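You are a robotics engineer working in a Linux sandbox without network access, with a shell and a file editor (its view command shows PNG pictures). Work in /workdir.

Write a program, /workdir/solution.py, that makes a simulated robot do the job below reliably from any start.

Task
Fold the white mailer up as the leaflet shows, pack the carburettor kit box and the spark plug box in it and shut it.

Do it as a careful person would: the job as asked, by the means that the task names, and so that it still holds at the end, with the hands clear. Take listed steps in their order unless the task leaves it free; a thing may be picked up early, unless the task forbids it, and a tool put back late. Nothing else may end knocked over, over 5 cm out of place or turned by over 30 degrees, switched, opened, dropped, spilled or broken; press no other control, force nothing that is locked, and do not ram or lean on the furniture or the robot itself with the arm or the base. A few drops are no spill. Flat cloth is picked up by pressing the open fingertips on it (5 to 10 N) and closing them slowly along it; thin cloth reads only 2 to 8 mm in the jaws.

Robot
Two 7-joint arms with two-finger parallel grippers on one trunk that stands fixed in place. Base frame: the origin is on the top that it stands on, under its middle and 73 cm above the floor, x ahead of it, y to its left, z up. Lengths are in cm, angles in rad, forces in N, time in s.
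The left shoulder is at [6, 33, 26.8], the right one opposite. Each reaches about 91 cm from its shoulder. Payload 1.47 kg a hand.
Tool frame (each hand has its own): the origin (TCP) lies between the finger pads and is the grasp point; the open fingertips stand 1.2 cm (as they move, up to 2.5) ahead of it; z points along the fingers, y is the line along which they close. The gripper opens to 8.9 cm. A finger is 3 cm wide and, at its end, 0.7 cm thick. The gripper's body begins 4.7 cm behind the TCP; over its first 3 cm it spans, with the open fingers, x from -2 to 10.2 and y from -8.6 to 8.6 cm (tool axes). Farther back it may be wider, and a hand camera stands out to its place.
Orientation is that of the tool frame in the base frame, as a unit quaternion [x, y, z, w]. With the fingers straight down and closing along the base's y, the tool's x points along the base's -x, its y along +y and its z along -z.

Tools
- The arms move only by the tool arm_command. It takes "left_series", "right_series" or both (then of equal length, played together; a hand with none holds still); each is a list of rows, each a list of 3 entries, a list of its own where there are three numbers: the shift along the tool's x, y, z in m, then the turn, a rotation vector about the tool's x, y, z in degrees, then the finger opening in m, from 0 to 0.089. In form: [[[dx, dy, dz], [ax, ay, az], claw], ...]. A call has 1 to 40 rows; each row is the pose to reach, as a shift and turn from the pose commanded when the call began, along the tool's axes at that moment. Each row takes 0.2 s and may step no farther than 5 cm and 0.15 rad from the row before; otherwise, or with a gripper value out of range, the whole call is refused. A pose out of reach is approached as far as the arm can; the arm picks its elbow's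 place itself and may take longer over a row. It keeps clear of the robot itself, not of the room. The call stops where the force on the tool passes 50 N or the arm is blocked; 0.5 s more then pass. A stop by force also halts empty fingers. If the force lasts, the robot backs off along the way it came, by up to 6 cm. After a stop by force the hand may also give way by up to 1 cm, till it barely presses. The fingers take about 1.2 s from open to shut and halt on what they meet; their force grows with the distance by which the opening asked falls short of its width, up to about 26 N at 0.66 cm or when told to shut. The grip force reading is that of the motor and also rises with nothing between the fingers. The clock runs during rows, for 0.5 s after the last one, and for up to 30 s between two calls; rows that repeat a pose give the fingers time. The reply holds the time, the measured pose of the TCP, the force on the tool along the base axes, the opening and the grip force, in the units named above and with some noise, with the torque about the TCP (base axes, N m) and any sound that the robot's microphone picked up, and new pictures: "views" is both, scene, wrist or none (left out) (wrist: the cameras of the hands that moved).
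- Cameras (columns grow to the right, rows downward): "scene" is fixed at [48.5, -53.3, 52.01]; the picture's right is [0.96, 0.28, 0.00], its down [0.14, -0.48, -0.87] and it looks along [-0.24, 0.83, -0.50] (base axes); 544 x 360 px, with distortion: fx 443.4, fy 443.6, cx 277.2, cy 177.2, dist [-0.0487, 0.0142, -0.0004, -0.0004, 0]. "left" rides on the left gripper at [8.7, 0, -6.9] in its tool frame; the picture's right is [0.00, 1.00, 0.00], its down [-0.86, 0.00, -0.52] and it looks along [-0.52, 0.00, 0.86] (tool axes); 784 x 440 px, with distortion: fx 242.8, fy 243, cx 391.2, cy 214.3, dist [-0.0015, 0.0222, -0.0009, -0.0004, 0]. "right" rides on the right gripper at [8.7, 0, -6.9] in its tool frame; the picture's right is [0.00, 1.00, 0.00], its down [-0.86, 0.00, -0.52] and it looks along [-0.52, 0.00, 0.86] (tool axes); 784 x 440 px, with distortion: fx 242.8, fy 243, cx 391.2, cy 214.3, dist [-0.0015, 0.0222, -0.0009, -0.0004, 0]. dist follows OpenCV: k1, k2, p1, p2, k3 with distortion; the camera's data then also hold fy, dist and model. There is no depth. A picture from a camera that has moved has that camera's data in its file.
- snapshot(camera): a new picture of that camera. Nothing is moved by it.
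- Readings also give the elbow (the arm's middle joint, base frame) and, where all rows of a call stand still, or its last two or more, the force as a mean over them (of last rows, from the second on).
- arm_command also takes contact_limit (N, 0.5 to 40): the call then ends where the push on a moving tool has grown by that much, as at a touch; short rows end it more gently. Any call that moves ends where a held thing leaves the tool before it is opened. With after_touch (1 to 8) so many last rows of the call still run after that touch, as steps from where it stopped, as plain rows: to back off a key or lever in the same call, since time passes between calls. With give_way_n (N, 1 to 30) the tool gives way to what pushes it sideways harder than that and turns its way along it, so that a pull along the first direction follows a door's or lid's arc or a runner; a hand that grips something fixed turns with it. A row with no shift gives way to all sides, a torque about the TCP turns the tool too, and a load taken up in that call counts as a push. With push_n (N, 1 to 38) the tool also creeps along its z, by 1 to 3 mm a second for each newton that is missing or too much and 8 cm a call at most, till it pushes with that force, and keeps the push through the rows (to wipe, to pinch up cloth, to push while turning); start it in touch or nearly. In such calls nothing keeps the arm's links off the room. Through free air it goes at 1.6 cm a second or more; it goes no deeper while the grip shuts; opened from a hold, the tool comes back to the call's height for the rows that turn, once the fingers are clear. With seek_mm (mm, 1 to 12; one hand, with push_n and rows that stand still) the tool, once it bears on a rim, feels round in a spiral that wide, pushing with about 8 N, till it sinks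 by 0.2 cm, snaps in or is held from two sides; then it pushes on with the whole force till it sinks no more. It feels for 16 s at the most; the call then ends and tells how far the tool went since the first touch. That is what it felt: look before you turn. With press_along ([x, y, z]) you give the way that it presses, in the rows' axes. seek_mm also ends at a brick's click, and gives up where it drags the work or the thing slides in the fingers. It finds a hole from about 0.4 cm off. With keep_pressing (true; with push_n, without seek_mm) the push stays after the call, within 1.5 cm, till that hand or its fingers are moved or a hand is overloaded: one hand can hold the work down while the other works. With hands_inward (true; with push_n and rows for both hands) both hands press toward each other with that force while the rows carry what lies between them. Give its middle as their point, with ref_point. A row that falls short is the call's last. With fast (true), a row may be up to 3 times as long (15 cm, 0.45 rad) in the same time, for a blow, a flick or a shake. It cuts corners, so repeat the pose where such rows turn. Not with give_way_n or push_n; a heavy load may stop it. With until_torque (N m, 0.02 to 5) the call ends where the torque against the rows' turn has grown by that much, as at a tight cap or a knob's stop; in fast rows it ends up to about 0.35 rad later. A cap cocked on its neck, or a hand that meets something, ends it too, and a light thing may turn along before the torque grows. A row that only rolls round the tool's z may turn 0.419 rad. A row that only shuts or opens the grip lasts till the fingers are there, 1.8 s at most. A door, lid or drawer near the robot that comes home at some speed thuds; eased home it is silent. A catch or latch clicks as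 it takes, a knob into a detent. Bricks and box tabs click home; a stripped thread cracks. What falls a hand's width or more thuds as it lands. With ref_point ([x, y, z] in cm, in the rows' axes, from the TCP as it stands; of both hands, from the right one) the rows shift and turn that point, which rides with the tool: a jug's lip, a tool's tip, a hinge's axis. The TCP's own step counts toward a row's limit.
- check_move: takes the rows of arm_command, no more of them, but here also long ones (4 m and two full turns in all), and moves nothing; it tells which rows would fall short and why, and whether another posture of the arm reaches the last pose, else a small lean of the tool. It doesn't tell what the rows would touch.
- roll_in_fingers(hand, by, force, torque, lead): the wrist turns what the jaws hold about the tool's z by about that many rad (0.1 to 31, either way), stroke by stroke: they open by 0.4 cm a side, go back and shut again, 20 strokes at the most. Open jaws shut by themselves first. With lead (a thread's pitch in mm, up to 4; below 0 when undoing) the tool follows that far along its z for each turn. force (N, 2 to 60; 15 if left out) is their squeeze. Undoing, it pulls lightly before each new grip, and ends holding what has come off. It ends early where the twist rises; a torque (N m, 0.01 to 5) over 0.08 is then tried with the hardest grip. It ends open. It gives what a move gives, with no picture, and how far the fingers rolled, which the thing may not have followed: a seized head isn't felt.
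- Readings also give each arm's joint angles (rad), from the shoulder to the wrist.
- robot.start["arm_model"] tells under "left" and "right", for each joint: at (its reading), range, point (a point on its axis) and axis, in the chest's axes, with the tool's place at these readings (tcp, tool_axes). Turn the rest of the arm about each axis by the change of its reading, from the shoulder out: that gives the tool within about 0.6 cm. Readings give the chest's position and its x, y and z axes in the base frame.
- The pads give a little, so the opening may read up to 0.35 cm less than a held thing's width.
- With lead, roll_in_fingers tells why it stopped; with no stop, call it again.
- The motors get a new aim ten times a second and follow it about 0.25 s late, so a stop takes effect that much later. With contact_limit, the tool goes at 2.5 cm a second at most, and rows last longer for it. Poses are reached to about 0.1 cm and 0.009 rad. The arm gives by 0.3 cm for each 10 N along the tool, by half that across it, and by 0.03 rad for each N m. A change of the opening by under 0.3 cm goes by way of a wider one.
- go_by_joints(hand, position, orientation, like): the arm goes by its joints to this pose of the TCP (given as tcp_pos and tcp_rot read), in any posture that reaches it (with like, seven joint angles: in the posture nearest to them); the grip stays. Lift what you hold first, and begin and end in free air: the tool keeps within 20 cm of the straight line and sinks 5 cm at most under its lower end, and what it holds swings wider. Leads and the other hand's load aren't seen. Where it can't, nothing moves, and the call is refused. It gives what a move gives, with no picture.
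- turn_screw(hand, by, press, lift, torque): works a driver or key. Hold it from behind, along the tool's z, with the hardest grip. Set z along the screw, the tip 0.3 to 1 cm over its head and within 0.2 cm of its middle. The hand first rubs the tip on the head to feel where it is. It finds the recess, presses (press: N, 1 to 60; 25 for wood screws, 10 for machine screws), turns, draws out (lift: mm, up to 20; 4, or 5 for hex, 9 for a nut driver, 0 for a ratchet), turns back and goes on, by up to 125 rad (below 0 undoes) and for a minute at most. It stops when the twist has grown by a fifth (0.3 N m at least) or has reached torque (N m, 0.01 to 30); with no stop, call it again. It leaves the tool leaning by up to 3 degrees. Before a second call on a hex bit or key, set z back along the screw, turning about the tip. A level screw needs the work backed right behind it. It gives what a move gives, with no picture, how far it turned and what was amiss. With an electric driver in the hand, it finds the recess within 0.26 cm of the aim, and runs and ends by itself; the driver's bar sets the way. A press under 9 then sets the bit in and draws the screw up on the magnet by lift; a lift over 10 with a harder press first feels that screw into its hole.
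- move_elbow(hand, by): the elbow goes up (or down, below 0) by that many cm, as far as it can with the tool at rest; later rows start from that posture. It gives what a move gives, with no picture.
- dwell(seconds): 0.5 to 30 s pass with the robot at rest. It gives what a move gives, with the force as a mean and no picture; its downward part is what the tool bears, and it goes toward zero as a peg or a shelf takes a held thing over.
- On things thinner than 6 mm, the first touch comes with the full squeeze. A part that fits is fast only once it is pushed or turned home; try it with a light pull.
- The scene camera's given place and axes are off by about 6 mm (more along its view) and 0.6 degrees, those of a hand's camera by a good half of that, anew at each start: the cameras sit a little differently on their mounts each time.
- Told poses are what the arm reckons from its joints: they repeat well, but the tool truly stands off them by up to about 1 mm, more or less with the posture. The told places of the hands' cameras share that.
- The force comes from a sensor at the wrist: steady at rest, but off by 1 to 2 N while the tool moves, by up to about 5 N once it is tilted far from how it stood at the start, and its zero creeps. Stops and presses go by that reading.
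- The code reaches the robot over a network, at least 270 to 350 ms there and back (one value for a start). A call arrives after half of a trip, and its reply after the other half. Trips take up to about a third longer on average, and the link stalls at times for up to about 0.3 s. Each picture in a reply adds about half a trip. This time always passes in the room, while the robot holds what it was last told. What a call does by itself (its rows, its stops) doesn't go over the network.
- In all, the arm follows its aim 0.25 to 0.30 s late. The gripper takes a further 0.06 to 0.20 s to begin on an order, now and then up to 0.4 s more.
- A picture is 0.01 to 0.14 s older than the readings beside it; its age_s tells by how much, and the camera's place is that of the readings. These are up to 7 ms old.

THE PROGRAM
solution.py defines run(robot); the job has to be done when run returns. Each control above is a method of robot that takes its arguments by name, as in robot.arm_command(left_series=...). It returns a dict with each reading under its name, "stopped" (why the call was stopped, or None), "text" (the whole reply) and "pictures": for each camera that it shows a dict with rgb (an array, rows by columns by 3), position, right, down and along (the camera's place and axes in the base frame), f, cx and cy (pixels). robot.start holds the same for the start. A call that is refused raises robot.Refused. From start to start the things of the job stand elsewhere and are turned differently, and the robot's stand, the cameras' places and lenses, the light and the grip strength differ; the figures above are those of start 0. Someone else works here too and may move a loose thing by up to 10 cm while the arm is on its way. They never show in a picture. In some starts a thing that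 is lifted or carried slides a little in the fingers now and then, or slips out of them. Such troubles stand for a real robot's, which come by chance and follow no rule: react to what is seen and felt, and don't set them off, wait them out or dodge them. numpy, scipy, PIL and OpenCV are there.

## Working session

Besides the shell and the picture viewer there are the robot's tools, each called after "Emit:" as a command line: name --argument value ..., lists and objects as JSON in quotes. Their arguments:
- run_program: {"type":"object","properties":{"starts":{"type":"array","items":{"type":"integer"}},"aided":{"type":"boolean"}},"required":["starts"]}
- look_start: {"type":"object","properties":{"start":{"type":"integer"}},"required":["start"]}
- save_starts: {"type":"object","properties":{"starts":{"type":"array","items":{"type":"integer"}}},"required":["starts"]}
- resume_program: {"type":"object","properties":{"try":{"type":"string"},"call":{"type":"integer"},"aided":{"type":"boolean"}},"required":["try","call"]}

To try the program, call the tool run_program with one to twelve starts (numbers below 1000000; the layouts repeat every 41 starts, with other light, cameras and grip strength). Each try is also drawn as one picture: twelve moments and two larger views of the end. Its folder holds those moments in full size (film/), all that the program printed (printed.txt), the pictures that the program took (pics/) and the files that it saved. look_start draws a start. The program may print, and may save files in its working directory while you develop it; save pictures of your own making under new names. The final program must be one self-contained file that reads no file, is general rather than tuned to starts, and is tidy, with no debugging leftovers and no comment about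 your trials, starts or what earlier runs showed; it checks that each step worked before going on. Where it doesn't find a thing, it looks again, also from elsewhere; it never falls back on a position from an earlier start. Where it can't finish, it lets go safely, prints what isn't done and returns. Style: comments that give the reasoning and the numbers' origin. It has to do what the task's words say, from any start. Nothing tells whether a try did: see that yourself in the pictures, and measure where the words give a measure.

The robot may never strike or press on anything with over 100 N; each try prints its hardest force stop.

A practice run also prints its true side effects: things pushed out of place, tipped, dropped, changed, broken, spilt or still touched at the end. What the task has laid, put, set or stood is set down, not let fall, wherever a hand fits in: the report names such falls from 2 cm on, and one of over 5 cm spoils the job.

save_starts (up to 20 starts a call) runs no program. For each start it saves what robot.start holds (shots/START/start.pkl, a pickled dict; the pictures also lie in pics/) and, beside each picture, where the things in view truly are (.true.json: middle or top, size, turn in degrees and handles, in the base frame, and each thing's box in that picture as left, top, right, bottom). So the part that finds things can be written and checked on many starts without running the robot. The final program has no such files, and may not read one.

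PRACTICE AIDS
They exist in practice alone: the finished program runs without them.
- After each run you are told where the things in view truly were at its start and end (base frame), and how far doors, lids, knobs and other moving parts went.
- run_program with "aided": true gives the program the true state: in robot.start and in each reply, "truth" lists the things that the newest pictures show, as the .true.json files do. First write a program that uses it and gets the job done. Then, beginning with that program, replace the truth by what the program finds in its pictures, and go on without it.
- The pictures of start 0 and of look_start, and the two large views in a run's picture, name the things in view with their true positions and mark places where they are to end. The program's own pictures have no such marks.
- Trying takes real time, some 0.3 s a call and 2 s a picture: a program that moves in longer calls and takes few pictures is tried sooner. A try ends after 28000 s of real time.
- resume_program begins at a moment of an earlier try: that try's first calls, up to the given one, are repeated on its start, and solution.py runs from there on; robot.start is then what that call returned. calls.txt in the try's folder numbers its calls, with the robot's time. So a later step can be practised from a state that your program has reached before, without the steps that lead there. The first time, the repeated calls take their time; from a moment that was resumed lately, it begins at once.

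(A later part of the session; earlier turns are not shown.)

Emit:
run_program --starts '[0,1,8,17,24,26,27,30,32,35,40,6]' --aided true

```text
start 0: the program ran to its end; ended at 134 s after 53 calls; force stops 1, the hardest at 50 N; side effects: mailer is still touched; picture: runs/063_start0/film.png
truly, at the start (base frame, cm): white mailer middle [24.9, 16.9, 0.2], turned 79.0 degrees; carburettor kit box middle [7.7, 47.9, 0.9], turned -175.0 degrees; white mailer inside top [24.5, 17.0, 0.3], turned 79.0 degrees; spark plug box middle [32.9, -6.4, 1.1], turned -177.0 degrees; blue t-shirt middle [1.7, 80.3, 4.8], its own corners (two of the hem, then the upper outer ends) [[-7.7, 79.4, 0.8], [2.8, 82.2, 0.6], [-6.3, 67.4, 1.6], [-5.2, 86.2, 0.5]], the middle of its top edge [12.7, 77.0, 0.9], 12% lying open; washing basket middle [2.5, 78.0, 4.3], turned 90.0 degrees; white mailer left front ear middle [30.6, 4.3, 0.2], turned to -0.0 degrees (shut 90.0, open 0.0); white mailer front wall middle [33.0, 15.3, 0.2], turned to 0.0 degrees (shut 90.0, open 0.0); white mailer left outer wall middle [22.4, 4.7, 0.2], turned to -0.0 degrees (shut 90.0, open 0.0); white mailer left wall top middle [21.7, 1.3, 0.2], turned to -0.0 degrees (shut 90.0, open 0.0); white mailer left inner wall middle [21.0, -2.1, 0.2], turned to -0.0 degrees (shut 90.0, open 0.0); white mailer right front ear middle [35.1, 26.3, 0.2], turned to -0.0 degrees (shut 90.0, open 0.0)
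truly, at the end (base frame, cm): white mailer middle [24.9, 17.1, 0.2], turned 78.0 degrees; carburettor kit box middle [25.8, 50.0, 0.9], turned 180.0 degrees; white mailer inside top [24.5, 17.2, 0.3], turned 78.0 degrees; white mailer back wall middle [16.8, 18.8, 0.2], turned to 0.0 degrees (shut 90.0, open 0.0); white mailer left back ear middle [14.7, 7.7, 0.2], turned to 0.0 degrees (shut 90.0, open 0.0); white mailer left outer wall middle [22.4, 4.8, 0.2], turned to 0.0 degrees (shut 90.0, open 0.0); white mailer left wall top middle [21.7, 1.4, 0.2], turned to -0.0 degrees (shut 90.0, open 0.0); white mailer front wall middle [33.0, 15.4, 0.2], turned to 0.2 degrees (shut 90.0, open 0.0); white mailer left front ear middle [30.7, 4.4, 0.2], turned to 0.0 degrees (shut 90.0, open 0.0); white mailer lid middle [8.8, 20.4, 0.2], turned to -0.0 degrees (shut 90.0, open 0.0); white mailer left lid wing middle [6.7, 10.1, 0.2], turned to 0.0 degrees (shut 90.0, open 0.0); white mailer left inner wall middle [21.0, -1.9, 0.2], turned to -0.0 degrees (shut 90.0, open 0.0); white mailer right back ear middle [19.2, 29.8, 0.2], turned to 0.0 degrees (shut 90.0, open 0.0); white mailer right outer wall middle [27.4, 29.3, 0.2], turned to 0.1 degrees (shut 90.0, open 0.0); white mailer right front ear middle [35.1, 26.5, 0.2], turned to -0.0 degrees (shut 90.0, open 0.0); white mailer right lid wing middle [10.9, 30.7, 0.2], turned to -0.0 degrees (shut 90.0, open 0.0)
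truly, parts that move: white mailer left front ear turns from 90 (shut) to 0 (open) degrees: -0 at the start, -0 to -0 on the way, 0 at the end; white mailer front wall turns from 90 (shut) to 0 (open) degrees: 0 at the start, 0 to 0.2 on the way, 0.2 at the end; white mailer left outer wall turns from 90 (shut) to 0 (open) degrees: -0 at the start, -0 to -0 on the way, 0 at the end; white mailer left wall top turns from 90 (shut) to 0 (open) degrees: -0 at the start, -0 to -0 on the way, -0 at the end; white mailer left inner wall turns from 90 (shut) to 0 (open) degrees: -0 at the start, -0 to -0 on the way, -0 at the end; white mailer right front ear turns from 90 (shut) to 0 (open) degrees: -0 at the start, -0 to -0 on the way, -0 at the end; white mailer right inner wall turns from 90 (shut) to 0 (open) degrees: -0 at the start, -0 to -0 on the way, -0 at the end; white mailer right wall top turns from 90 (shut) to 0 (open) degrees: -0 at the start, -0 to -0 on the way, -0 at the end
20 survey sup 0.88 at [24.9, 16.9] 79 err u0.04 v-0.09 y-0.6
{'carb': [0.1, -0.2], 'spar': [0.2, -0.1]}
! 53 ['dtogether:1513', 'press:1020'] ['stopped in row 3 (right hand): the force on the tool passed its limit at 50 N (the readings are from after the']
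FAILED in grip_front_wall 53 stopped in row 3 (right hand): the force on the tool passed its limit at 50 N (the readings are from after the stop); the commanded pose is now the measured one

start 1: the program ran to its end; ended at 640 s after 266 calls; force stops 0; side effects: none; picture: runs/063_start1/film.png
truly, at the start (base frame, cm): white mailer middle [26.4, 7.4, 0.2], turned 118.0 degrees; carburettor kit box middle [23.2, 38.8, 0.9], turned -95.0 degrees; white mailer inside top [26.0, 7.2, 0.3], turned 118.0 degrees; spark plug box middle [24.5, -28.0, 1.1], turned 97.0 degrees; white mailer left inner wall middle [35.5, -9.8, 0.2], turned to -0.0 degrees (shut 90.0, open 0.0); white mailer left front ear middle [38.9, 1.2, 0.2], turned to -0.0 degrees (shut 90.0, open 0.0); white mailer left wall top middle [33.9, -6.8, 0.2], turned to -0.0 degrees (shut 90.0, open 0.0); white mailer left outer wall middle [32.2, -3.7, 0.2], turned to -0.0 degrees (shut 90.0, open 0.0); white mailer right front ear middle [28.3, 21.1, 0.2], turned to -0.0 degrees (shut 90.0, open 0.0); white mailer front wall middle [33.7, 11.2, 0.2], turned to 0.0 degrees (shut 90.0, open 0.0); white mailer left back ear middle [24.5, -6.4, 0.2], turned to 0.0 degrees (shut 90.0, open 0.0); white mailer right outer wall middle [20.5, 18.4, 0.2], turned to -0.0 degrees (shut 90.0, open 0.0); white mailer right wall top middle [18.9, 21.5, 0.2], turned to -0.0 degrees (shut 90.0, open 0.0); white mailer right inner wall middle [17.3, 24.5, 0.2], turned to -0.0 degrees (shut 90.0, open 0.0); white mailer left lid wing middle [16.8, -9.6, 0.2], turned to 0.0 degrees (shut 90.0, open 0.0); white mailer right back ear middle [13.9, 13.5, 0.2], turned to 0.0 degrees (shut 90.0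, open 0.0)
truly, at the end (base frame, cm): white mailer left wall top middle [27.4, -12.2, 6.4], turned to 93.1 degrees (shut 90.0, open 0.0); white mailer left outer wall middle [27.4, -12.5, 3.3], turned to 89.6 degrees (shut 90.0, open 0.0); white mailer left front ear middle [30.6, -12.1, 3.4], turned to 89.4 degrees (shut 90.0, open 0.0); white mailer left lid wing middle [27.2, -11.4, 3.9], turned to 88.9 degrees (shut 90.0, open 0.0); white mailer left inner wall middle [27.4, -11.8, 3.4], turned to 86.4 degrees (shut 90.0, open 0.0); white mailer right wall top middle [26.7, 5.8, 6.5], turned to 90.5 degrees (shut 90.0, open 0.0); white mailer right outer wall middle [26.7, 6.2, 3.3], turned to 89.6 degrees (shut 90.0, open 0.0); white mailer right front ear middle [29.9, 5.9, 3.4], turned to 89.4 degrees (shut 90.0, open 0.0); white mailer right inner wall middle [26.7, 5.4, 3.4], turned to 88.9 degrees (shut 90.0, open 0.0); white mailer right lid wing middle [26.6, 5.0, 3.9], turned to 89.0 degrees (shut 90.0, open 0.0); white mailer lid middle [27.0, -3.2, 6.2], turned to 91.4 degrees (shut 90.0, open 0.0); white mailer tuck flap middle [31.9, -3.0, 3.2], turned to 88.0 degrees (shut 90.0, open 0.0); white mailer front wall middle [32.5, -3.0, 3.3], turned to 84.4 degrees (shut 90.0, open 0.0); white mailer back wall middle [22.0, -3.4, 3.3], turned to 91.2 degrees (shut 90.0, open 0.0); washing basket middle [2.5, 58.0, 4.3], turned 90.0 degrees; blue t-shirt middle [1.7, 60.3, 4.8], its own corners (two of the hem, then the upper outer ends) [[-7.7, 59.4, 0.8], [2.7, 62.2, 0.6], [-6.4, 47.4, 1.6], [-5.2, 66.2, 0.5]], the middle of its top edge [12.7, 57.0, 0.9], 12% lying open
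truly, parts that move: white mailer left inner wall turns from 90 (shut) to 0 (open) degrees: -0 at the start, -0 to 109.6 on the way, 86.4 at the end; white mailer left front ear turns from 90 (shut) to 0 (open) degrees: -0 at the start, -0 to 166.5 on the way, 89.4 at the end; white mailer left wall top turns from 90 (shut) to 0 (open) degrees: -0 at the start, -0 to 98.2 on the way, 93.1 at the end; white mailer left outer wall turns from 90 (shut) to 0 (open) degrees: -0 at the start, -2.7 to 90.5 on the way, 89.6 at the end; white mailer right front ear turns from 90 (shut) to 0 (open) degrees: -0 at the start, -0 to 170.5 on the way, 89.4 at the end; white mailer front wall turns from 90 (shut) to 0 (open) degrees: 0 at the start, -22.6 to 111.9 on the way, 84.4 at the end; white mailer left back ear turns from 90 (shut) to 0 (open) degrees: 0 at the start, -3 to 169.4 on the way, 89.5 at the end; white mailer right outer wall turns from 90 (shut) to 0 (open) degrees: -0 at the start, -0.2 to 90.6 on the way, 89.6 at the end
26 survey sup 0.92 at [26.4, 7.4] 118 err u-0.00 v-0.15 y-0.1
{'carb': [0.1, -0.2], 'spar': [-0.0, 0.1]}
61 pry_front_wall sup 0.90 at [26.4, 7.4] 118 err u0.03 v-0.14 y-0.0 front=1/0
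79 crease_walls sup 0.74 at [26.7, 12.0] 160 err u0.04 v-0.04 y-0.6
99 regrip_front_wall sup 0.73 at [26.5, 1.3] 112 err u0.02 v0.03 y-0.4 front=57/58 back=73/73
105 hold_front_upright sup 0.77 at [26.5, 1.3] 112 err u-0.01 v0.06 y-0.5 back=73/73
113 clasp_ears sup 0.80 at [26.5, 1.3] 112 err u0.02 v0.03 y-0.5 back=70/70 fe-=94/95
117 clasp_ears sup 0.81 at [26.7, 1.5] 112 err u0.02 v-0.32 y-0.3 back=86/86
123 first_side sup 0.75 at [26.5, -2.7] 67 err u0.04 v-0.13 y-0.2 front=88/88 back=87/86
161 second_side sup 0.66 at [26.0, 0.8] 112 err u0.08 v-0.07 y-0.2 front=88/89 back=87/88 t+=90/94 i+=90/86
193 second_side sup 0.84 at [25.8, 0.6] 112 err u-0.02 v-0.10 y0.3 t-=90/94 i-=90/86
205 put_in sup 0.83 at [25.8, 0.6] 112 err u-0.07 v-0.18 y0.5 lid=-3/0 t-=90/94 i-=90/86
220 put_in sup 0.76 at [25.8, 0.6] 112 err u-0.07 v-0.05 y0.5 lid=-2/0 t-=90/94 i-=90/86
229 crease_tuck sup 0.82 at [25.9, 0.4] 112 err u-0.01 v-0.19 y0.5 lid=-0/0 t-=90/94
234 crease_tuck sup 0.88 at [26.6, 1.0] 112 err u-0.11 v-0.12 y-0.1 lid=1/0 tuck=0/0 t-=90/94
246 enter_wings sup 0.65 at [27.2, 0.0] 90 err u0.08 v-0.01 y0.6 lid=7/7 tuck=39/39 t-=90/94 i-=90/85
264 shut_lid sup 0.81 at [27.0, -3.2] 92 err u0.18 v-0.06 y0.1 lid=91/91 t-=90/93 i-=90/86
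ALL DONE 639.6

start 8: the program ran to its end; ended at 113 s after 47 calls; force stops 0; side effects: none; picture: runs/063_start8/film.png
truly, at the start (base frame, cm): white mailer middle [22.2, 23.9, 0.2], turned 71.0 degrees; carburettor kit box middle [15.0, 54.4, 0.9], turned -94.0 degrees; white mailer inside top [21.8, 24.0, 0.3], turned 71.0 degrees; spark plug box middle [26.9, -7.5, 1.1], turned 40.0 degrees; blue t-shirt middle [1.7, 80.3, 4.8], its own corners (two of the hem, then the upper outer ends) [[-7.7, 79.4, 0.8], [2.8, 82.2, 0.6], [-6.3, 67.4, 1.6], [-5.2, 86.2, 0.5]], the middle of its top edge [12.7, 77.0, 0.9], 12% lying open; washing basket middle [2.5, 78.0, 4.3], turned 90.0 degrees; white mailer left front ear middle [26.1, 10.6, 0.2], turned to -0.0 degrees (shut 90.0, open 0.0); white mailer front wall middle [30.0, 21.2, 0.2], turned to 0.0 degrees (shut 90.0, open 0.0); white mailer left outer wall middle [18.0, 12.1, 0.2], turned to -0.0 degrees (shut 90.0, open 0.0); white mailer left wall top middle [16.9, 8.8, 0.2], turned to -0.0 degrees (shut 90.0, open 0.0); white mailer left inner wall middle [15.7, 5.6, 0.2], turned to -0.0 degrees (shut 90.0, open 0.0); white mailer right front ear middle [33.6, 31.8, 0.2], turned to -0.0 degrees (shut 90.0, open 0.0); white mailer left back ear middle [10.8, 16.0, 0.2], turned to 0.0 degrees (shut 90.0, open 0.0); white mailer right lid wing middle [10.2, 39.3, 0.2], turned to 0.0 degrees (shut 90.0, open 0.0); hand cleaner tin middle [-31.0, 76.0, 5.0], turned 90.0 degrees; white mailer back wall middle [14.4, 26.7, 0.2], turned to -0.0 degrees (shut 90.0, open 0.0)
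truly, at the end (base frame, cm): white mailer middle [22.2, 23.9, 0.2], turned 71.0 degrees; carburettor kit box middle [26.1, 56.0, 0.9], turned -180.0 degrees; white mailer inside top [21.8, 24.0, 0.3], turned 71.0 degrees; spark plug box middle [26.0, -34.0, 1.1], turned 0.0 degrees; white mailer right outer wall middle [26.4, 35.7, 0.2], turned to -0.0 degrees (shut 90.0, open 0.0); white mailer right wall top middle [27.5, 39.0, 0.2], turned to -0.0 degrees (shut 90.0, open 0.0); white mailer right front ear middle [33.6, 31.8, 0.2], turned to -0.0 degrees (shut 90.0, open 0.0); white mailer right inner wall middle [28.7, 42.2, 0.2], turned to -0.0 degrees (shut 90.0, open 0.0); white mailer right back ear middle [18.3, 37.2, 0.2], turned to 0.0 degrees (shut 90.0, open 0.0); white mailer front wall middle [30.0, 21.2, 0.2], turned to 0.0 degrees (shut 90.0, open 0.0); white mailer back wall middle [14.4, 26.7, 0.2], turned to -0.0 degrees (shut 90.0, open 0.0); white mailer right lid wing middle [10.2, 39.3, 0.2], turned to 0.0 degrees (shut 90.0, open 0.0); white mailer lid middle [6.7, 29.4, 0.2], turned to -0.0 degrees (shut 90.0, open 0.0); white mailer left front ear middle [26.1, 10.6, 0.2], turned to -0.0 degrees (shut 90.0, open 0.0); white mailer left outer wall middle [18.0, 12.1, 0.2], turned to -0.0 degrees (shut 90.0, open 0.0); white mailer left back ear middle [10.8, 16.0, 0.2], turned to 0.0 degrees (shut 90.0, open 0.0)
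truly, parts that move: white mailer left front ear turns from 90 (shut) to 0 (open) degrees: -0 at the start, -0 to -0 on the way, -0 at the end; white mailer front wall turns from 90 (shut) to 0 (open) degrees: 0 at the start, 0 to 0 on the way, 0 at the end; white mailer left outer wall turns from 90 (shut) to 0 (open) degrees: -0 at the start, -0 to -0 on the way, -0 at the end; white mailer left wall top turns from 90 (shut) to 0 (open) degrees: -0 at the start, -0 to -0 on the way, -0 at the end; white mailer left inner wall turns from 90 (shut) to 0 (open) degrees: -0 at the start, -0 to -0 on the way, -0 at the end; white mailer right front ear turns from 90 (shut) to 0 (open) degrees: -0 at the start, -0 to -0 on the way, -0 at the end; white mailer left back ear turns from 90 (shut) to 0 (open) degrees: 0 at the start, 0 to 0 on the way, 0 at the end; white mailer right lid wing turns from 90 (shut) to 0 (open) degrees: 0 at the start, 0 to 0 on the way, 0 at the end
20 survey sup 0.88 at [22.2, 23.9] 71 err u-0.07 v-0.02 y-0.4
{'carb': [-0.1, 0.0], 'spar': [0.1, 0.0]}
REFUSED ['pry_front_wall:1092', 'grip_front_wall:1115'] it found no way there; nothing moved
REFUSED ['pry_front_wall:1092', 'grip_front_wall:1115'] it found no way there; nothing moved
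FAILED in grip_front_wall 45 the right hand cannot go to [17. 20. 14.]

start 17: the program ran to its end; ended at 301 s after 117 calls; force stops 1, the hardest at 60 N; side effects: mailer left front ear is still touched; mailer left back ear is still touched; mailer right inner is still touched; picture: runs/063_start17/film.png
truly, at the start (base frame, cm): white mailer middle [26.6, -1.1, 0.2], turned 62.0 degrees; carburettor kit box middle [31.4, 37.6, 0.9], turned -19.0 degrees; white mailer inside top [26.3, -0.9, 0.3], turned 62.0 degrees; spark plug box middle [32.5, -24.4, 1.1], turned 121.0 degrees; white mailer right inner wall middle [35.7, 16.0, 0.2], turned to -0.0 degrees (shut 90.0, open 0.0); white mailer right wall top middle [34.1, 13.0, 0.2], turned to -0.0 degrees (shut 90.0, open 0.0); white mailer front wall middle [33.9, -5.0, 0.2], turned to 0.0 degrees (shut 90.0, open 0.0); white mailer right outer wall middle [32.5, 9.9, 0.2], turned to -0.0 degrees (shut 90.0, open 0.0); white mailer left front ear middle [28.6, -14.9, 0.2], turned to -0.0 degrees (shut 90.0, open 0.0); white mailer right front ear middle [39.1, 5.0, 0.2], turned to -0.0 degrees (shut 90.0, open 0.0); white mailer right back ear middle [24.7, 12.6, 0.2], turned to 0.0 degrees (shut 90.0, open 0.0); white mailer left outer wall middle [20.8, -12.2, 0.2], turned to -0.0 degrees (shut 90.0, open 0.0); white mailer right lid wing middle [17.0, 15.8, 0.2], turned to 0.0 degrees (shut 90.0, open 0.0); white mailer left wall top middle [19.2, -15.3, 0.2], turned to -0.0 degrees (shut 90.0, open 0.0); white mailer left inner wall middle [17.6, -18.3, 0.2], turned to -0.0 degrees (shut 90.0, open 0.0); white mailer back wall middle [19.3, 2.8, 0.2], turned to -0.0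 degrees (shut 90.0, open 0.0)
truly, at the end (base frame, cm): white mailer middle [25.9, -4.9, 0.6], turned 63.0 degrees; carburettor kit box middle [31.4, 37.6, 0.9], turned -19.0 degrees; white mailer inside top [25.5, -4.8, 0.7], turned 63.0 degrees; spark plug box middle [26.1, -34.0, 1.1], turned 180.0 degrees; white mailer left front ear middle [24.4, -14.2, 3.2], turned to 92.5 degrees (shut 90.0, open 0.0); white mailer left back ear middle [19.4, -11.7, 3.2], turned to 91.9 degrees (shut 90.0, open 0.0); white mailer right inner wall middle [31.9, 6.7, 10.0], turned to 11.2 degrees (shut 90.0, open 0.0); white mailer left outer wall middle [20.2, -16.1, 0.2], turned to 2.1 degrees (shut 90.0, open 0.0); white mailer right wall top middle [31.6, 6.3, 6.7], turned to 11.8 degrees (shut 90.0, open 0.0); white mailer left wall top middle [18.7, -19.2, 0.2], turned to 0.9 degrees (shut 90.0, open 0.0); white mailer right lid wing middle [26.4, 6.1, 12.3], turned to 2.1 degrees (shut 90.0, open 0.0); white mailer left lid wing middle [16.8, -12.6, 11.5], turned to 0.4 degrees (shut 90.0, open 0.0); white mailer front wall middle [30.4, -7.3, 3.6], turned to 90.9 degrees (shut 90.0, open 0.0); white mailer back wall middle [21.4, -2.8, 3.8], turned to 91.9 degrees (shut 90.0, open 0.0); white mailer right outer wall middle [30.8, 4.8, 3.6], turned to 57.7 degrees (shut 90.0, open 0.0); white mailer left inner wall middle [17.1, -22.2, 0.3], turned to 0.6 degrees (shut 90.0, open 0.0)
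truly, parts that move: white mailer right inner wall turns from 90 (shut) to 0 (open) degrees: -0 at the start, -0 to 11.2 on the way, 11.2 at the end; white mailer right wall top turns from 90 (shut) to 0 (open) degrees: -0 at the start, -0 to 11.8 on the way, 11.8 at the end; white mailer front wall turns from 90 (shut) to 0 (open) degrees: 0 at the start, -21.2 to 111.3 on the way, 90.9 at the end; white mailer right outer wall turns from 90 (shut) to 0 (open) degrees: -0 at the start, -0.1 to 57.7 on the way, 57.7 at the end; white mailer left front ear turns from 90 (shut) to 0 (open) degrees: -0 at the start, -0 to 167.7 on the way, 92.5 at the end; white mailer right front ear turns from 90 (shut) to 0 (open) degrees: -0 at the start, -0 to 164.1 on the way, 92.9 at the end; white mailer right back ear turns from 90 (shut) to 0 (open) degrees: 0 at the start, -0.1 to 167.7 on the way, 95 at the end; white mailer left outer wall turns from 90 (shut) to 0 (open) degrees: -0 at the start, -2.8 to 4.1 on the way, 2.1 at the end
20 survey sup 0.75 at [26.6, -1.1] 62 err u0.05 v0.02 y0.2
{'carb': [-0.2, 0.6], 'spar': [-0.0, 0.0]}
42 pry_front_wall sup 0.67 at [26.6, -1.1] 62 err u0.08 v-0.07 y0.2 front=-0/0
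60 crease_walls sup 0.59 at [26.8, 12.0] 160 err u0.07 v-0.05 y0.3
80 regrip_front_wall sup 0.67 at [26.5, 1.2] 112 err u-0.02 v0.01 y-0.2 front=57/58 back=73/73
86 hold_front_upright sup 0.72 at [26.6, 1.0] 112 err u0.01 v0.05 y0.4 back=74/73
94 clasp_ears sup 0.71 at [26.6, 1.1] 112 err u-0.03 v-0.01 y0.4 back=70/70 fe-=95/95
98 clasp_ears sup 0.77 at [26.8, 1.2] 113 err u-0.02 v-0.22 y0.1 back=85/89
101 clasp_ears sup 0.80 at [26.9, 1.2] 114 err u0.00 v-0.30 y-0.5 back=89/92
107 first_side sup 0.62 at [26.3, -2.9] 67 err u-0.23 v0.32 y-0.2 front=87/87 back=93/92
! 117 ['dtogether:1513', 'raise_flap:1274'] ['stopped in row 12 (left hand): the force on the tool passed its limit at 60 N (the readings are from after the']
FAILED in first_side 117 stopped in row 12 (left hand): the force on the tool passed its limit at 60 N (the readings are from after the stop); the commanded pose is now the measured one

start 24: the program ran to its end; ended at 695 s after 283 calls; force stops 0; side effects: none; picture: runs/063_start24/film.png
truly, at the start (base frame, cm): white mailer middle [23.2, 19.5, 0.2], turned 55.0 degrees; carburettor kit box middle [24.8, 44.7, 0.9], turned -118.0 degrees; white mailer inside top [22.9, 19.7, 0.3], turned 55.0 degrees; spark plug box middle [9.5, -20.4, 1.1], turned -119.0 degrees; blue t-shirt middle [1.7, 70.3, 4.8], its own corners (two of the hem, then the upper outer ends) [[-7.7, 69.4, 0.8], [2.8, 72.2, 0.6], [-6.3, 57.4, 1.6], [-5.2, 76.2, 0.5]], the middle of its top edge [12.7, 67.0, 0.9], 12% lying open; washing basket middle [2.5, 68.0, 4.3], turned 90.0 degrees; white mailer front wall middle [30.0, 14.8, 0.2], turned to 0.0 degrees (shut 90.0, open 0.0); white mailer left front ear middle [23.4, 5.6, 0.2], turned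 to -0.0 degrees (shut 90.0, open 0.0); white mailer right front ear middle [36.4, 24.0, 0.2], turned to -0.0 degrees (shut 90.0, open 0.0); white mailer left outer wall middle [16.0, 9.3, 0.2], turned to -0.0 degrees (shut 90.0, open 0.0); white mailer left wall top middle [14.0, 6.4, 0.2], turned to -0.0 degrees (shut 90.0, open 0.0)
truly, at the end (base frame, cm): white mailer left wall top middle [27.4, -12.1, 6.4], turned to 92.6 degrees (shut 90.0, open 0.0); white mailer left outer wall middle [27.4, -12.4, 3.3], turned to 89.6 degrees (shut 90.0, open 0.0); white mailer left front ear middle [30.5, -12.0, 3.4], turned to 89.4 degrees (shut 90.0, open 0.0); white mailer left lid wing middle [27.2, -11.3, 3.9], turned to 88.9 degrees (shut 90.0, open 0.0); white mailer left inner wall middle [27.3, -11.7, 3.4], turned to 86.8 degrees (shut 90.0, open 0.0); white mailer right wall top middle [26.8, 5.9, 6.5], turned to 90.5 degrees (shut 90.0, open 0.0); white mailer right outer wall middle [26.8, 6.3, 3.3], turned to 89.6 degrees (shut 90.0, open 0.0); white mailer right front ear middle [30.0, 6.0, 3.4], turned to 89.4 degrees (shut 90.0, open 0.0); white mailer right inner wall middle [26.8, 5.5, 3.4], turned to 88.9 degrees (shut 90.0, open 0.0); white mailer right lid wing middle [26.7, 5.1, 3.9], turned to 89.0 degrees (shut 90.0, open 0.0); white mailer lid middle [27.1, -3.1, 6.2], turned to 91.4 degrees (shut 90.0, open 0.0); white mailer tuck flap middle [32.0, -2.9, 3.2], turned to 88.0 degrees (shut 90.0, open 0.0); white mailer front wall middle [32.5, -2.9, 3.3], turned to 84.3 degrees (shut 90.0, open 0.0); white mailer back wall middle [22.0, -3.3, 3.3], turned to 91.2 degrees (shut 90.0, open 0.0)
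truly, parts that move: white mailer front wall turns from 90 (shut) to 0 (open) degrees: 0 at the start, -20.4 to 111.5 on the way, 84.3 at the end; white mailer left front ear turns from 90 (shut) to 0 (open) degrees: -0 at the start, -0 to 170.6 on the way, 89.4 at the end; white mailer right front ear turns from 90 (shut) to 0 (open) degrees: -0 at the start, -0 to 169.8 on the way, 89.4 at the end; white mailer left outer wall turns from 90 (shut) to 0 (open) degrees: -0 at the start, -2.4 to 90.6 on the way, 89.6 at the end; white mailer left wall top turns from 90 (shut) to 0 (open) degrees: -0 at the start, -0 to 97.4 on the way, 92.6 at the end; white mailer right wall top turns from 90 (shut) to 0 (open) degrees: -0 at the start, -0 to 98.8 on the way, 90.5 at the end; white mailer right inner wall turns from 90 (shut) to 0 (open) degrees: -0 at the start, -0 to 109.4 on the way, 88.9 at the end; white mailer right outer wall turns from 90 (shut) to 0 (open) degrees: -0 at the start, -0.6 to 90.6 on the way, 89.6 at the end
20 survey sup 0.91 at [23.2, 19.5] 55 err u0.10 v0.05 y-0.1
{'carb': [0.2, 0.0], 'spar': [0.1, -0.0]}
56 pry_front_wall sup 0.94 at [23.2, 19.7] 55 err u0.11 v0.09 y-0.1 front=0/0
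74 crease_walls sup 0.82 at [26.7, 11.6] 159 err u0.02 v-0.08 y0.0
94 regrip_front_wall sup 0.77 at [27.0, 1.4] 112 err u-0.00 v-0.03 y0.1 front=58/58 back=72/72
100 hold_front_upright sup 0.82 at [27.1, 1.3] 112 err u0.03 v0.02 y0.1 back=73/73
108 clasp_ears sup 0.82 at [27.0, 1.4] 112 err u0.00 v-0.10 y-0.1 back=69/69 fe-=98/98
112 clasp_ears sup 0.80 at [27.3, 1.5] 113 err u-0.06 v-0.11 y-0.7 back=85/86
115 clasp_ears sup 0.76 at [27.5, 1.5] 113 err u-0.09 v-0.10 y-0.1 front=86/89 back=89/89
121 first_side sup 0.76 at [26.6, -2.8] 67 err u0.01 v-0.15 y-0.3 front=89/89 back=90/89
150 second_side sup 0.59 at [26.2, 1.0] 112 err u-0.01 v-0.08 y-0.7 front=87/88 back=90/90 t+=90/94 i+=90/86
182 second_side sup 0.82 at [26.2, 1.0] 112 err u-0.01 v-0.17 y-0.3 t-=90/93 i-=90/86
194 put_in sup 0.83 at [26.2, 1.0] 112 err u-0.01 v-0.12 y-0.5 lid=1/0 t-=90/93 i-=90/86
237 put_in sup 0.75 at [26.2, 1.0] 112 err u-0.01 v-0.16 y-0.4 lid=-2/0 t-=90/93 i-=90/86
246 crease_tuck sup 0.76 at [26.4, 0.7] 112 err u0.04 v-0.10 y-0.1 lid=-0/0 t-=90/93
251 crease_tuck sup 0.89 at [26.5, 1.1] 112 err u-0.17 v-0.11 y-0.4 lid=7/0 tuck=1/0 t-=90/93
263 enter_wings sup 0.57 at [27.2, 0.0] 90 err u0.09 v0.01 y0.4 lid=6/7 tuck=42/39 t-=90/93 i-=90/86
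281 shut_lid sup 0.73 at [27.1, -3.1] 92 err u-0.10 v-0.01 y-0.4 lid=92/91
ALL DONE 694.6

start 26: the program ran to its end; ended at 602 s after 242 calls; force stops 0; side effects: none; picture: runs/063_start26/film.png
truly, at the start (base frame, cm): white mailer middle [26.2, 21.4, 0.2], turned 64.0 degrees; carburettor kit box middle [15.9, 46.2, 0.9], turned 65.0 degrees; white mailer inside top [25.8, 21.6, 0.3], turned 64.0 degrees; spark plug box middle [17.4, -20.9, 1.1], turned -52.0 degrees; blue t-shirt middle [1.7, 70.3, 4.8], its own corners (two of the hem, then the upper outer ends) [[-7.7, 69.4, 0.8], [2.7, 72.2, 0.6], [-6.4, 57.4, 1.6], [-5.2, 76.2, 0.5]], the middle of its top edge [12.7, 67.0, 0.9], 12% lying open; washing basket middle [2.5, 68.0, 4.3], turned 90.0 degrees; white mailer left front ear middle [28.6, 7.7, 0.2], turned to -0.0 degrees (shut 90.0, open 0.0); white mailer front wall middle [33.6, 17.8, 0.2], turned to 0.0 degrees (shut 90.0, open 0.0); white mailer left outer wall middle [20.7, 10.1, 0.2], turned to -0.0 degrees (shut 90.0, open 0.0); white mailer left wall top middle [19.2, 7.0, 0.2], turned to -0.0 degrees (shut 90.0, open 0.0); white mailer left inner wall middle [17.7, 4.0, 0.2], turned to -0.0 degrees (shut 90.0, open 0.0); white mailer right front ear middle [38.5, 27.9, 0.2], turned to -0.0 degrees (shut 90.0, open 0.0); white mailer left back ear middle [13.9, 14.8, 0.2], turned to 0.0 degrees (shut 90.0, open 0.0); white mailer right outer wall middle [31.7, 32.6, 0.2], turned to -0.0 degrees (shut 90.0, open 0.0); white mailer back wall middle [18.7, 25.0, 0.2], turned to -0.0 degrees (shut 90.0, open 0.0); white mailer right wall top middle [33.2, 35.8, 0.2], turned to -0.0 degrees (shut 90.0, open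 0.0)
truly, at the end (base frame, cm): white mailer left wall top middle [27.3, -12.3, 6.4], turned to 93.7 degrees (shut 90.0, open 0.0); white mailer left outer wall middle [27.3, -12.6, 3.3], turned to 89.6 degrees (shut 90.0, open 0.0); white mailer left front ear middle [30.5, -12.2, 3.4], turned to 89.4 degrees (shut 90.0, open 0.0); white mailer left lid wing middle [27.2, -11.5, 3.9], turned to 89.0 degrees (shut 90.0, open 0.0); white mailer left inner wall middle [27.3, -11.9, 3.3], turned to 85.7 degrees (shut 90.0, open 0.0); white mailer right wall top middle [27.0, 5.7, 6.4], turned to 91.2 degrees (shut 90.0, open 0.0); white mailer right outer wall middle [27.0, 6.1, 3.3], turned to 89.6 degrees (shut 90.0, open 0.0); white mailer right front ear middle [30.2, 5.8, 3.4], turned to 89.4 degrees (shut 90.0, open 0.0); white mailer right inner wall middle [27.0, 5.4, 3.4], turned to 88.1 degrees (shut 90.0, open 0.0); white mailer right lid wing middle [26.9, 5.0, 3.9], turned to 89.0 degrees (shut 90.0, open 0.0); white mailer lid middle [27.2, -3.3, 6.2], turned to 91.4 degrees (shut 90.0, open 0.0); white mailer tuck flap middle [32.1, -3.2, 3.2], turned to 88.0 degrees (shut 90.0, open 0.0); white mailer front wall middle [32.6, -3.2, 3.3], turned to 84.4 degrees (shut 90.0, open 0.0); white mailer back wall middle [22.1, -3.4, 3.3], turned to 91.2 degrees (shut 90.0, open 0.0)
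truly, parts that move: white mailer left front ear turns from 90 (shut) to 0 (open) degrees: -0 at the start, -0 to 168.9 on the way, 89.4 at the end; white mailer front wall turns from 90 (shut) to 0 (open) degrees: 0 at the start, -21.2 to 111.9 on the way, 84.4 at the end; white mailer left outer wall turns from 90 (shut) to 0 (open) degrees: -0 at the start, -2.6 to 90.5 on the way, 89.6 at the end; white mailer left wall top turns from 90 (shut) to 0 (open) degrees: -0 at the start, -0 to 98.6 on the way, 93.7 at the end; white mailer left inner wall turns from 90 (shut) to 0 (open) degrees: -0 at the start, -0 to 109.2 on the way, 85.7 at the end; white mailer right front ear turns from 90 (shut) to 0 (open) degrees: -0 at the start, -0 to 167.3 on the way, 89.4 at the end; white mailer left back ear turns from 90 (shut) to 0 (open) degrees: 0 at the start, -2.6 to 169.2 on the way, 89.5 at the end; white mailer right outer wall turns from 90 (shut) to 0 (open) degrees: -0 at the start, -0.2 to 90.6 on the way, 89.6 at the end
20 survey sup 0.91 at [26.2, 21.4] 64 err u-0.00 v0.07 y0.0
{'carb': [0.1, 0.1], 'spar': [0.0, -0.0]}
56 pry_front_wall sup 0.92 at [26.2, 21.5] 64 err u-0.01 v0.15 y-0.0 front=1/0
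74 crease_walls sup 0.83 at [26.8, 11.7] 160 err u0.11 v-0.06 y-0.6
94 regrip_front_wall sup 0.70 at [26.6, 1.3] 112 err u0.05 v0.03 y0.1 front=57/57 back=72/72
100 hold_front_upright sup 0.73 at [26.6, 1.3] 112 err u0.01 v-0.06 y-0.1 back=73/73
108 clasp_ears sup 0.74 at [26.6, 1.2] 112 err u0.06 v0.03 y0.1 back=70/70 fe-=99/97
112 clasp_ears sup 0.78 at [26.9, 1.4] 113 err u-0.11 v-0.15 y-0.6 back=88/88
118 first_side sup 0.70 at [26.4, -2.7] 66 err u-0.06 v0.04 y0.8 front=89/88 back=88/88
147 second_side sup 0.55 at [26.4, 0.9] 112 err u-0.12 v0.07 y0.3 front=87/88 back=89/89 t+=90/94 i+=90/86
169 second_side sup 0.76 at [26.3, 1.0] 112 err u0.06 v0.08 y0.5 i+=90/87 t-=90/94 i-=90/85
181 put_in sup 0.83 at [26.3, 1.0] 112 err u0.10 v0.07 y0.4 lid=-4/0 i+=90/87 t-=90/94 i-=90/85
196 put_in sup 0.74 at [26.4, 1.0] 112 err u-0.04 v-0.01 y0.1 lid=-2/0 i+=90/87 t-=90/94 i-=90/85
205 crease_tuck sup 0.83 at [26.5, 0.8] 112 err u0.07 v0.12 y0.3 lid=0/0 i+=90/87 t-=90/95
210 crease_tuck sup 0.87 at [26.4, 0.9] 112 err u-0.01 v0.12 y0.3 lid=-4/0 tuck=0/0 t-=90/95
222 enter_wings sup 0.67 at [27.1, -0.1] 90 err u0.11 v0.08 y0.1 lid=7/7 tuck=39/39 t-=90/94 i-=90/85
240 shut_lid sup 0.84 at [27.2, -3.3] 91 err u0.04 v0.05 y-0.2 lid=92/91 t-=90/94 i-=90/86
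ALL DONE 601.9

start 27: the program ran to its end; ended at 564 s after 239 calls; force stops 0; side effects: none; picture: runs/063_start27/film.png
truly, at the start (base frame, cm): white mailer middle [25.7, 6.8, 0.2], turned 129.0 degrees; carburettor kit box middle [19.9, 34.6, 0.9], turned -5.0 degrees; white mailer inside top [25.4, 6.5, 0.3], turned 129.0 degrees; spark plug box middle [16.3, -26.8, 1.1], turned -57.0 degrees; white mailer left wall top middle [35.8, -5.6, 0.2], turned to -0.0 degrees (shut 90.0, open 0.0); white mailer left inner wall middle [37.9, -8.3, 0.2], turned to -0.0 degrees (shut 90.0, open 0.0); white mailer left outer wall middle [33.6, -2.9, 0.2], turned to -0.0 degrees (shut 90.0, open 0.0); white mailer left front ear middle [39.2, 3.2, 0.2], turned to -0.0 degrees (shut 90.0, open 0.0); white mailer left back ear middle [26.5, -7.1, 0.2], turned to 0.0 degrees (shut 90.0, open 0.0); white mailer front wall middle [32.2, 12.0, 0.2], turned to 0.0 degrees (shut 90.0, open 0.0); white mailer right front ear middle [25.0, 20.7, 0.2], turned to -0.0 degrees (shut 90.0, open 0.0); white mailer back wall middle [19.3, 1.6, 0.2], turned to -0.0 degrees (shut 90.0, open 0.0); white mailer left lid wing middle [19.6, -11.7, 0.2], turned to 0.0 degrees (shut 90.0, open 0.0); white mailer right outer wall middle [17.9, 16.5, 0.2], turned to -0.0 degrees (shut 90.0, open 0.0); white mailer lid middle [13.0, -3.6, 0.2], turned to -0.0 degrees (shut 90.0, open 0.0); white mailer right wall top middle [15.7, 19.2, 0.2], turned to -0.0 degrees (shut 90.0, open 0.0)
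truly, at the end (base frame, cm): white mailer left wall top middle [27.3, -12.3, 6.4], turned to 94.1 degrees (shut 90.0, open 0.0); white mailer left outer wall middle [27.3, -12.7, 3.3], turned to 89.6 degrees (shut 90.0, open 0.0); white mailer left front ear middle [30.5, -12.3, 3.4], turned to 89.4 degrees (shut 90.0, open 0.0); white mailer left lid wing middle [27.2, -11.6, 3.9], turned to 89.0 degrees (shut 90.0, open 0.0); white mailer left inner wall middle [27.3, -12.0, 3.3], turned to 85.2 degrees (shut 90.0, open 0.0); white mailer right wall top middle [26.9, 5.7, 6.5], turned to 90.4 degrees (shut 90.0, open 0.0); white mailer right outer wall middle [26.9, 6.0, 3.3], turned to 89.6 degrees (shut 90.0, open 0.0); white mailer right front ear middle [30.1, 5.8, 3.4], turned to 89.4 degrees (shut 90.0, open 0.0); white mailer right inner wall middle [26.9, 5.3, 3.4], turned to 88.9 degrees (shut 90.0, open 0.0); white mailer right lid wing middle [26.8, 4.9, 3.9], turned to 89.0 degrees (shut 90.0, open 0.0); white mailer lid middle [27.1, -3.3, 6.2], turned to 91.4 degrees (shut 90.0, open 0.0); white mailer tuck flap middle [32.0, -3.2, 3.2], turned to 88.0 degrees (shut 90.0, open 0.0); white mailer front wall middle [32.5, -3.2, 3.3], turned to 84.7 degrees (shut 90.0, open 0.0); white mailer back wall middle [22.0, -3.4, 3.3], turned to 91.2 degrees (shut 90.0, open 0.0); washing basket middle [2.5, 58.0, 4.3], turned 90.0 degrees; blue t-shirt middle [1.7, 60.3, 4.8], its own corners (two of the hem, then the upper outer ends) [[-7.7, 59.4, 0.8], [2.8, 62.2, 0.6], [-6.3, 47.4, 1.6], [-5.2, 66.2, 0.5]], the middle of its top edge [12.7, 57.0, 0.9], 12% lying open
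truly, parts that move: white mailer left wall top turns from 90 (shut) to 0 (open) degrees: -0 at the start, -0 to 97.9 on the way, 94.1 at the end; white mailer left inner wall turns from 90 (shut) to 0 (open) degrees: -0 at the start, -0 to 109.8 on the way, 85.2 at the end; white mailer left outer wall turns from 90 (shut) to 0 (open) degrees: -0 at the start, -2.7 to 90.6 on the way, 89.6 at the end; white mailer left front ear turns from 90 (shut) to 0 (open) degrees: -0 at the start, -0 to 167.2 on the way, 89.4 at the end; white mailer left back ear turns from 90 (shut) to 0 (open) degrees: 0 at the start, -2.9 to 172 on the way, 89.5 at the end; white mailer front wall turns from 90 (shut) to 0 (open) degrees: 0 at the start, -22.4 to 111.8 on the way, 84.7 at the end; white mailer right front ear turns from 90 (shut) to 0 (open) degrees: -0 at the start, -0 to 166.9 on the way, 89.4 at the end; white mailer back wall turns from 90 (shut) to 0 (open) degrees: -0 at the start, -0 to 139.4 on the way, 91.2 at the end
20 survey sup 0.91 at [25.7, 6.8] 129 err u0.04 v-0.05 y-0.1
{'carb': [0.1, -0.0], 'spar': [0.1, 0.1]}
43 pry_front_wall sup 0.93 at [25.8, 6.8] 129 err u0.03 v-0.02 y0.0 front=1/0
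61 crease_walls sup 0.80 at [26.8, 11.9] 160 err u0.08 v0.04 y-0.3
81 regrip_front_wall sup 0.68 at [26.5, 1.3] 112 err u0.02 v0.05 y-0.4 front=57/58 back=73/73
87 hold_front_upright sup 0.72 at [26.6, 1.3] 112 err u-0.09 v0.10 y-0.6 back=73/73
95 clasp_ears sup 0.74 at [26.5, 1.3] 112 err u0.01 v0.05 y-0.5 back=70/69 fe-=93/95
99 clasp_ears sup 0.75 at [26.8, 1.5] 112 err u-0.15 v-0.11 y-0.2 back=89/88
105 first_side sup 0.71 at [26.3, -2.9] 67 err u-0.17 v-0.20 y-0.3 front=87/88 back=89/88
142 second_side sup 0.57 at [26.4, 0.9] 112 err u-0.21 v0.06 y0.1 front=86/88 back=90/89 t+=90/94 i+=90/86
165 second_side sup 0.81 at [26.4, 1.0] 112 err u-0.03 v-0.05 y-0.2 t-=90/95 i-=90/85
177 put_in sup 0.81 at [26.4, 1.0] 112 err u-0.09 v-0.17 y0.0 lid=-3/0 t-=90/95 i-=90/85
192 put_in sup 0.73 at [26.5, 1.0] 112 err u-0.12 v0.08 y-0.1 lid=-3/0 t-=90/95 i-=90/85
201 crease_tuck sup 0.77 at [26.6, 0.7] 112 err u-0.08 v-0.02 y-0.5 lid=0/0 t-=90/95
206 crease_tuck sup 0.85 at [26.7, 1.0] 112 err u-0.15 v-0.09 y0.2 lid=-0/0 tuck=0/0 t-=90/95
218 enter_wings sup 0.66 at [27.2, 0.1] 90 err u0.06 v-0.05 y0.1 lid=7/7 tuck=39/39 t-=90/95 i-=90/85
! 227 ['dtogether:1513', 'shut_lid:1443'] ['stopped in row 8 (right hand): the held thing left the tool; the commanded pose is now the measured one']
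237 shut_lid sup 0.83 at [27.1, -3.3] 91 err u0.06 v-0.01 y0.3 lid=91/91 t-=90/94 i-=90/85
ALL DONE 563.7

start 30: the program ran to its end; ended at 626 s after 254 calls; force stops 0; side effects: none; picture: runs/063_start30/film.png
truly, at the start (base frame, cm): white mailer middle [20.0, 26.6, 0.2], turned 103.0 degrees; carburettor kit box middle [3.9, 53.9, 0.9], turned -136.0 degrees; white mailer inside top [19.6, 26.5, 0.3], turned 103.0 degrees; spark plug box middle [17.7, -14.6, 1.1], turned -13.0 degrees; white mailer left front ear middle [30.5, 17.5, 0.2], turned to -0.0 degrees (shut 90.0, open 0.0); white mailer left inner wall middle [24.4, 7.7, 0.2], turned to -0.0 degrees (shut 90.0, open 0.0); white mailer left wall top middle [23.6, 11.0, 0.2], turned to -0.0 degrees (shut 90.0, open 0.0); blue t-shirt middle [-8.3, 80.3, 4.8], its own corners (two of the hem, then the upper outer ends) [[-17.7, 79.4, 0.8], [-7.2, 82.2, 0.6], [-16.3, 67.4, 1.6], [-15.2, 86.2, 0.5]], the middle of its top edge [2.7, 77.0, 0.9], 12% lying open; white mailer left outer wall middle [22.8, 14.4, 0.2], turned to -0.0 degrees (shut 90.0, open 0.0); washing basket middle [-7.5, 78.0, 4.3], turned 90.0 degrees; white mailer front wall middle [28.1, 28.5, 0.2], turned to 0.0 degrees (shut 90.0, open 0.0); white mailer left back ear middle [14.6, 13.8, 0.2], turned to 0.0 degrees (shut 90.0, open 0.0); white mailer right inner wall middle [15.7, 45.5, 0.2], turned to -0.0 degrees (shut 90.0, open 0.0)
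truly, at the end (base frame, cm): white mailer left wall top middle [27.2, -12.6, 6.4], turned to 92.4 degrees (shut 90.0, open 0.0); white mailer left outer wall middle [27.2, -12.9, 3.3], turned to 89.6 degrees (shut 90.0, open 0.0); white mailer left front ear middle [30.4, -12.6, 3.4], turned to 89.4 degrees (shut 90.0, open 0.0); white mailer left lid wing middle [27.0, -11.8, 3.9], turned to 89.0 degrees (shut 90.0, open 0.0); white mailer left inner wall middle [27.2, -12.2, 3.4], turned to 87.0 degrees (shut 90.0, open 0.0); white mailer right wall top middle [27.3, 5.4, 6.5], turned to 90.7 degrees (shut 90.0, open 0.0); white mailer right outer wall middle [27.3, 5.8, 3.3], turned to 89.6 degrees (shut 90.0, open 0.0); white mailer right front ear middle [30.5, 5.4, 3.4], turned to 89.4 degrees (shut 90.0, open 0.0); white mailer lid middle [27.2, -3.6, 6.2], turned to 91.4 degrees (shut 90.0, open 0.0); white mailer right inner wall middle [27.3, 5.0, 3.4], turned to 88.7 degrees (shut 90.0, open 0.0); white mailer right lid wing middle [27.2, 4.6, 3.9], turned to 89.0 degrees (shut 90.0, open 0.0); white mailer front wall middle [32.7, -3.6, 3.3], turned to 84.1 degrees (shut 90.0, open 0.0); white mailer tuck flap middle [32.2, -3.6, 3.2], turned to 88.0 degrees (shut 90.0, open 0.0); white mailer back wall middle [22.2, -3.6, 3.3], turned to 91.2 degrees (shut 90.0, open 0.0)
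truly, parts that move: white mailer left front ear turns from 90 (shut) to 0 (open) degrees: -0 at the start, -0 to 167.3 on the way, 89.4 at the end; white mailer left inner wall turns from 90 (shut) to 0 (open) degrees: -0 at the start, -0 to 110.3 on the way, 87 at the end; white mailer left wall top turns from 90 (shut) to 0 (open) degrees: -0 at the start, -0 to 94.9 on the way, 92.4 at the end; white mailer left outer wall turns from 90 (shut) to 0 (open) degrees: -0 at the start, -1.8 to 90.6 on the way, 89.6 at the end; white mailer front wall turns from 90 (shut) to 0 (open) degrees: 0 at the start, -20.6 to 112 on the way, 84.1 at the end; white mailer left back ear turns from 90 (shut) to 0 (open) degrees: 0 at the start, -8.4 to 170.2 on the way, 89.5 at the end; white mailer right inner wall turns from 90 (shut) to 0 (open) degrees: -0 at the start, -0 to 109.7 on the way, 88.7 at the end; white mailer right front ear turns from 90 (shut) to 0 (open) degrees: -0 at the start, -0 to 161.4 on the way, 89.4 at the end
20 survey sup 0.89 at [20.0, 26.6] 103 err u0.12 v0.03 y-0.0
{'carb': [0.1, -0.0], 'spar': [0.0, 0.1]}
56 pry_front_wall sup 0.92 at [20.1, 26.7] 103 err u-0.00 v0.16 y-0.0 front=1/0
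74 crease_walls sup 0.77 at [26.8, 11.9] 160 err u-0.01 v-0.10 y-0.3
94 regrip_front_wall sup 0.64 at [26.4, 1.4] 111 err u0.02 v-0.11 y0.3 front=58/59 back=73/73
100 hold_front_upright sup 0.72 at [26.4, 1.3] 111 err u-0.07 v-0.03 y0.2 back=73/73
108 clasp_ears sup 0.75 at [26.3, 1.4] 111 err u0.00 v-0.15 y0.2 back=71/71 fe-=95/96
112 clasp_ears sup 0.66 at [26.5, 1.4] 112 err u0.00 v-0.29 y0.8 TILT 2 front=86/89 back=88/90
118 first_side sup 0.57 at [26.2, -2.7] 66 err u-0.06 v-0.27 y0.8 front=89/90 back=91/90
! 129 ['dtogether:1513', 'roll_flap:1290'] ['stopped in row 20 (left hand): the held thing left the tool; the commanded pose is now the measured one']
156 second_side sup 0.52 at [26.7, 1.0] 112 err u-0.05 v0.06 y-0.3 front=85/87 back=90/90 t+=90/94 i+=90/86
179 second_side sup 0.72 at [26.6, 1.0] 112 err u0.09 v-0.03 y-0.1 i-=90/86
191 put_in sup 0.81 at [26.6, 1.0] 112 err u0.10 v-0.03 y-0.0 lid=1/-0 i-=90/86
206 put_in sup 0.76 at [26.6, 1.0] 112 err u0.11 v-0.18 y-0.5 lid=0/-0 i-=90/86
215 crease_tuck sup 0.82 at [26.8, 0.8] 112 err u0.05 v0.01 y-0.2 lid=0/-0 t-=90/93 i-=90/86
220 crease_tuck sup 0.91 at [26.5, 0.9] 112 err u0.05 v0.00 y0.2 lid=-1/-0 tuck=1/-0 t-=90/93 i-=90/86
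232 enter_wings sup 0.57 at [27.1, 0.0] 90 err u0.21 v0.16 y0.3 lid=8/8 tuck=37/38 t-=90/93 i-=90/86
! 240 ['dtogether:1513', 'shut_lid:1442'] ['stopped in row 18 (right hand): the held thing left the tool; the commanded pose is now the measured one']
! 242 ['dtogether:1513', 'shut_lid:1443'] ['stopped in row 8 (right hand): the held thing left the tool; the commanded pose is now the measured one']
252 shut_lid sup 0.71 at [27.3, -3.6] 90 err u-0.09 v0.06 y-0.8 lid=92/91
ALL DONE 625.8

start 32: the program ran to its end; ended at 101 s after 37 calls; force stops 0; side effects: plug box is still touched; picture: runs/063_start32/film.png
truly, at the start (base frame, cm): white mailer middle [22.5, 28.1, 0.2], turned 71.0 degrees; carburettor kit box middle [21.1, 54.7, 0.9], turned 125.0 degrees; white mailer inside top [22.1, 28.2, 0.3], turned 71.0 degrees; spark plug box middle [15.1, -0.8, 1.1], turned 100.0 degrees; blue t-shirt middle [1.7, 80.3, 4.8], its own corners (two of the hem, then the upper outer ends) [[-7.7, 79.4, 0.8], [2.7, 82.2, 0.6], [-6.4, 67.4, 1.6], [-5.2, 86.2, 0.5]], the middle of its top edge [12.7, 77.0, 0.9], 12% lying open; washing basket middle [2.5, 78.0, 4.3], turned 90.0 degrees; white mailer left front ear middle [26.5, 14.7, 0.2], turned to -0.0 degrees (shut 90.0, open 0.0); white mailer front wall middle [30.3, 25.3, 0.2], turned to 0.0 degrees (shut 90.0, open 0.0); white mailer right lid wing middle [10.5, 43.4, 0.2], turned to 0.0 degrees (shut 90.0, open 0.0); white mailer left wall top middle [17.2, 13.0, 0.2], turned to -0.0 degrees (shut 90.0, open 0.0); white mailer left outer wall middle [18.4, 16.3, 0.2], turned to -0.0 degrees (shut 90.0, open 0.0)
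truly, at the end (base frame, cm): white mailer middle [22.5, 28.1, 0.2], turned 71.0 degrees; carburettor kit box middle [25.9, 56.0, 0.9], turned 180.0 degrees; white mailer inside top [22.1, 28.2, 0.3], turned 71.0 degrees; spark plug box middle [26.0, -32.6, 2.0], turned -145.0 degrees; blue tray middle [5.5, -59.0, 1.8], turned 90.0 degrees; white mailer left inner wall middle [16.1, 9.8, 0.2], turned to -0.0 degrees (shut 90.0, open 0.0)
truly, parts that move: white mailer left front ear turns from 90 (shut) to 0 (open) degrees: -0 at the start, -0 to -0 on the way, -0 at the end; white mailer front wall turns from 90 (shut) to 0 (open) degrees: 0 at the start, 0 to 0 on the way, 0 at the end; white mailer right lid wing turns from 90 (shut) to 0 (open) degrees: 0 at the start, 0 to 0 on the way, 0 at the end; white mailer left wall top turns from 90 (shut) to 0 (open) degrees: -0 at the start, -0 to -0 on the way, -0 at the end; white mailer left outer wall turns from 90 (shut) to 0 (open) degrees: -0 at the start, -0 to -0 on the way, -0 at the end; white mailer right front ear turns from 90 (shut) to 0 (open) degrees: -0 at the start, -0 to -0 on the way, -0 at the end; white mailer right outer wall turns from 90 (shut) to 0 (open) degrees: -0 at the start, -0 to -0 on the way, -0 at the end; white mailer right wall top turns from 90 (shut) to 0 (open) degrees: -0 at the start, -0 to -0 on the way, -0 at the end
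18 survey sup 0.89 at [22.5, 28.1] 71 err u0.08 v-0.14 y-0.5
{'carb': [0.1, -0.2], 'spar': [0.0, -0.1]}
FAILED in make_room 37 a hand cannot reach its place

start 35: the program ran to its end; ended at 569 s after 233 calls; force stops 0; side effects: mailer right side is still touched; mailer right inner is still touched; picture: runs/063_start35/film.png
truly, at the start (base frame, cm): white mailer middle [15.6, 7.8, 0.2], turned 62.0 degrees; carburettor kit box middle [18.0, 49.0, 0.9], turned -85.0 degrees; white mailer inside top [15.3, 8.0, 0.3], turned 62.0 degrees; spark plug box middle [18.8, -28.4, 1.1], turned 137.0 degrees; blue t-shirt middle [-3.3, 65.3, 4.8], its own corners (two of the hem, then the upper outer ends) [[-12.7, 64.4, 0.8], [-2.3, 67.2, 0.6], [-11.4, 52.4, 1.6], [-10.2, 71.2, 0.5]], the middle of its top edge [7.7, 62.0, 0.9], 12% lying open; washing basket middle [-2.5, 63.0, 4.3], turned 90.0 degrees; white mailer right front ear middle [28.1, 13.9, 0.2], turned to -0.0 degrees (shut 90.0, open 0.0); white mailer front wall middle [22.9, 3.9, 0.2], turned to 0.0 degrees (shut 90.0, open 0.0); white mailer right wall top middle [23.1, 21.9, 0.2], turned to -0.0 degrees (shut 90.0, open 0.0); white mailer right outer wall middle [21.5, 18.8, 0.2], turned to -0.0 degrees (shut 90.0, open 0.0); white mailer right inner wall middle [24.7, 24.9, 0.2], turned to -0.0 degrees (shut 90.0, open 0.0); white mailer left front ear middle [17.5, -6.0, 0.2], turned to -0.0 degrees (shut 90.0, open 0.0)
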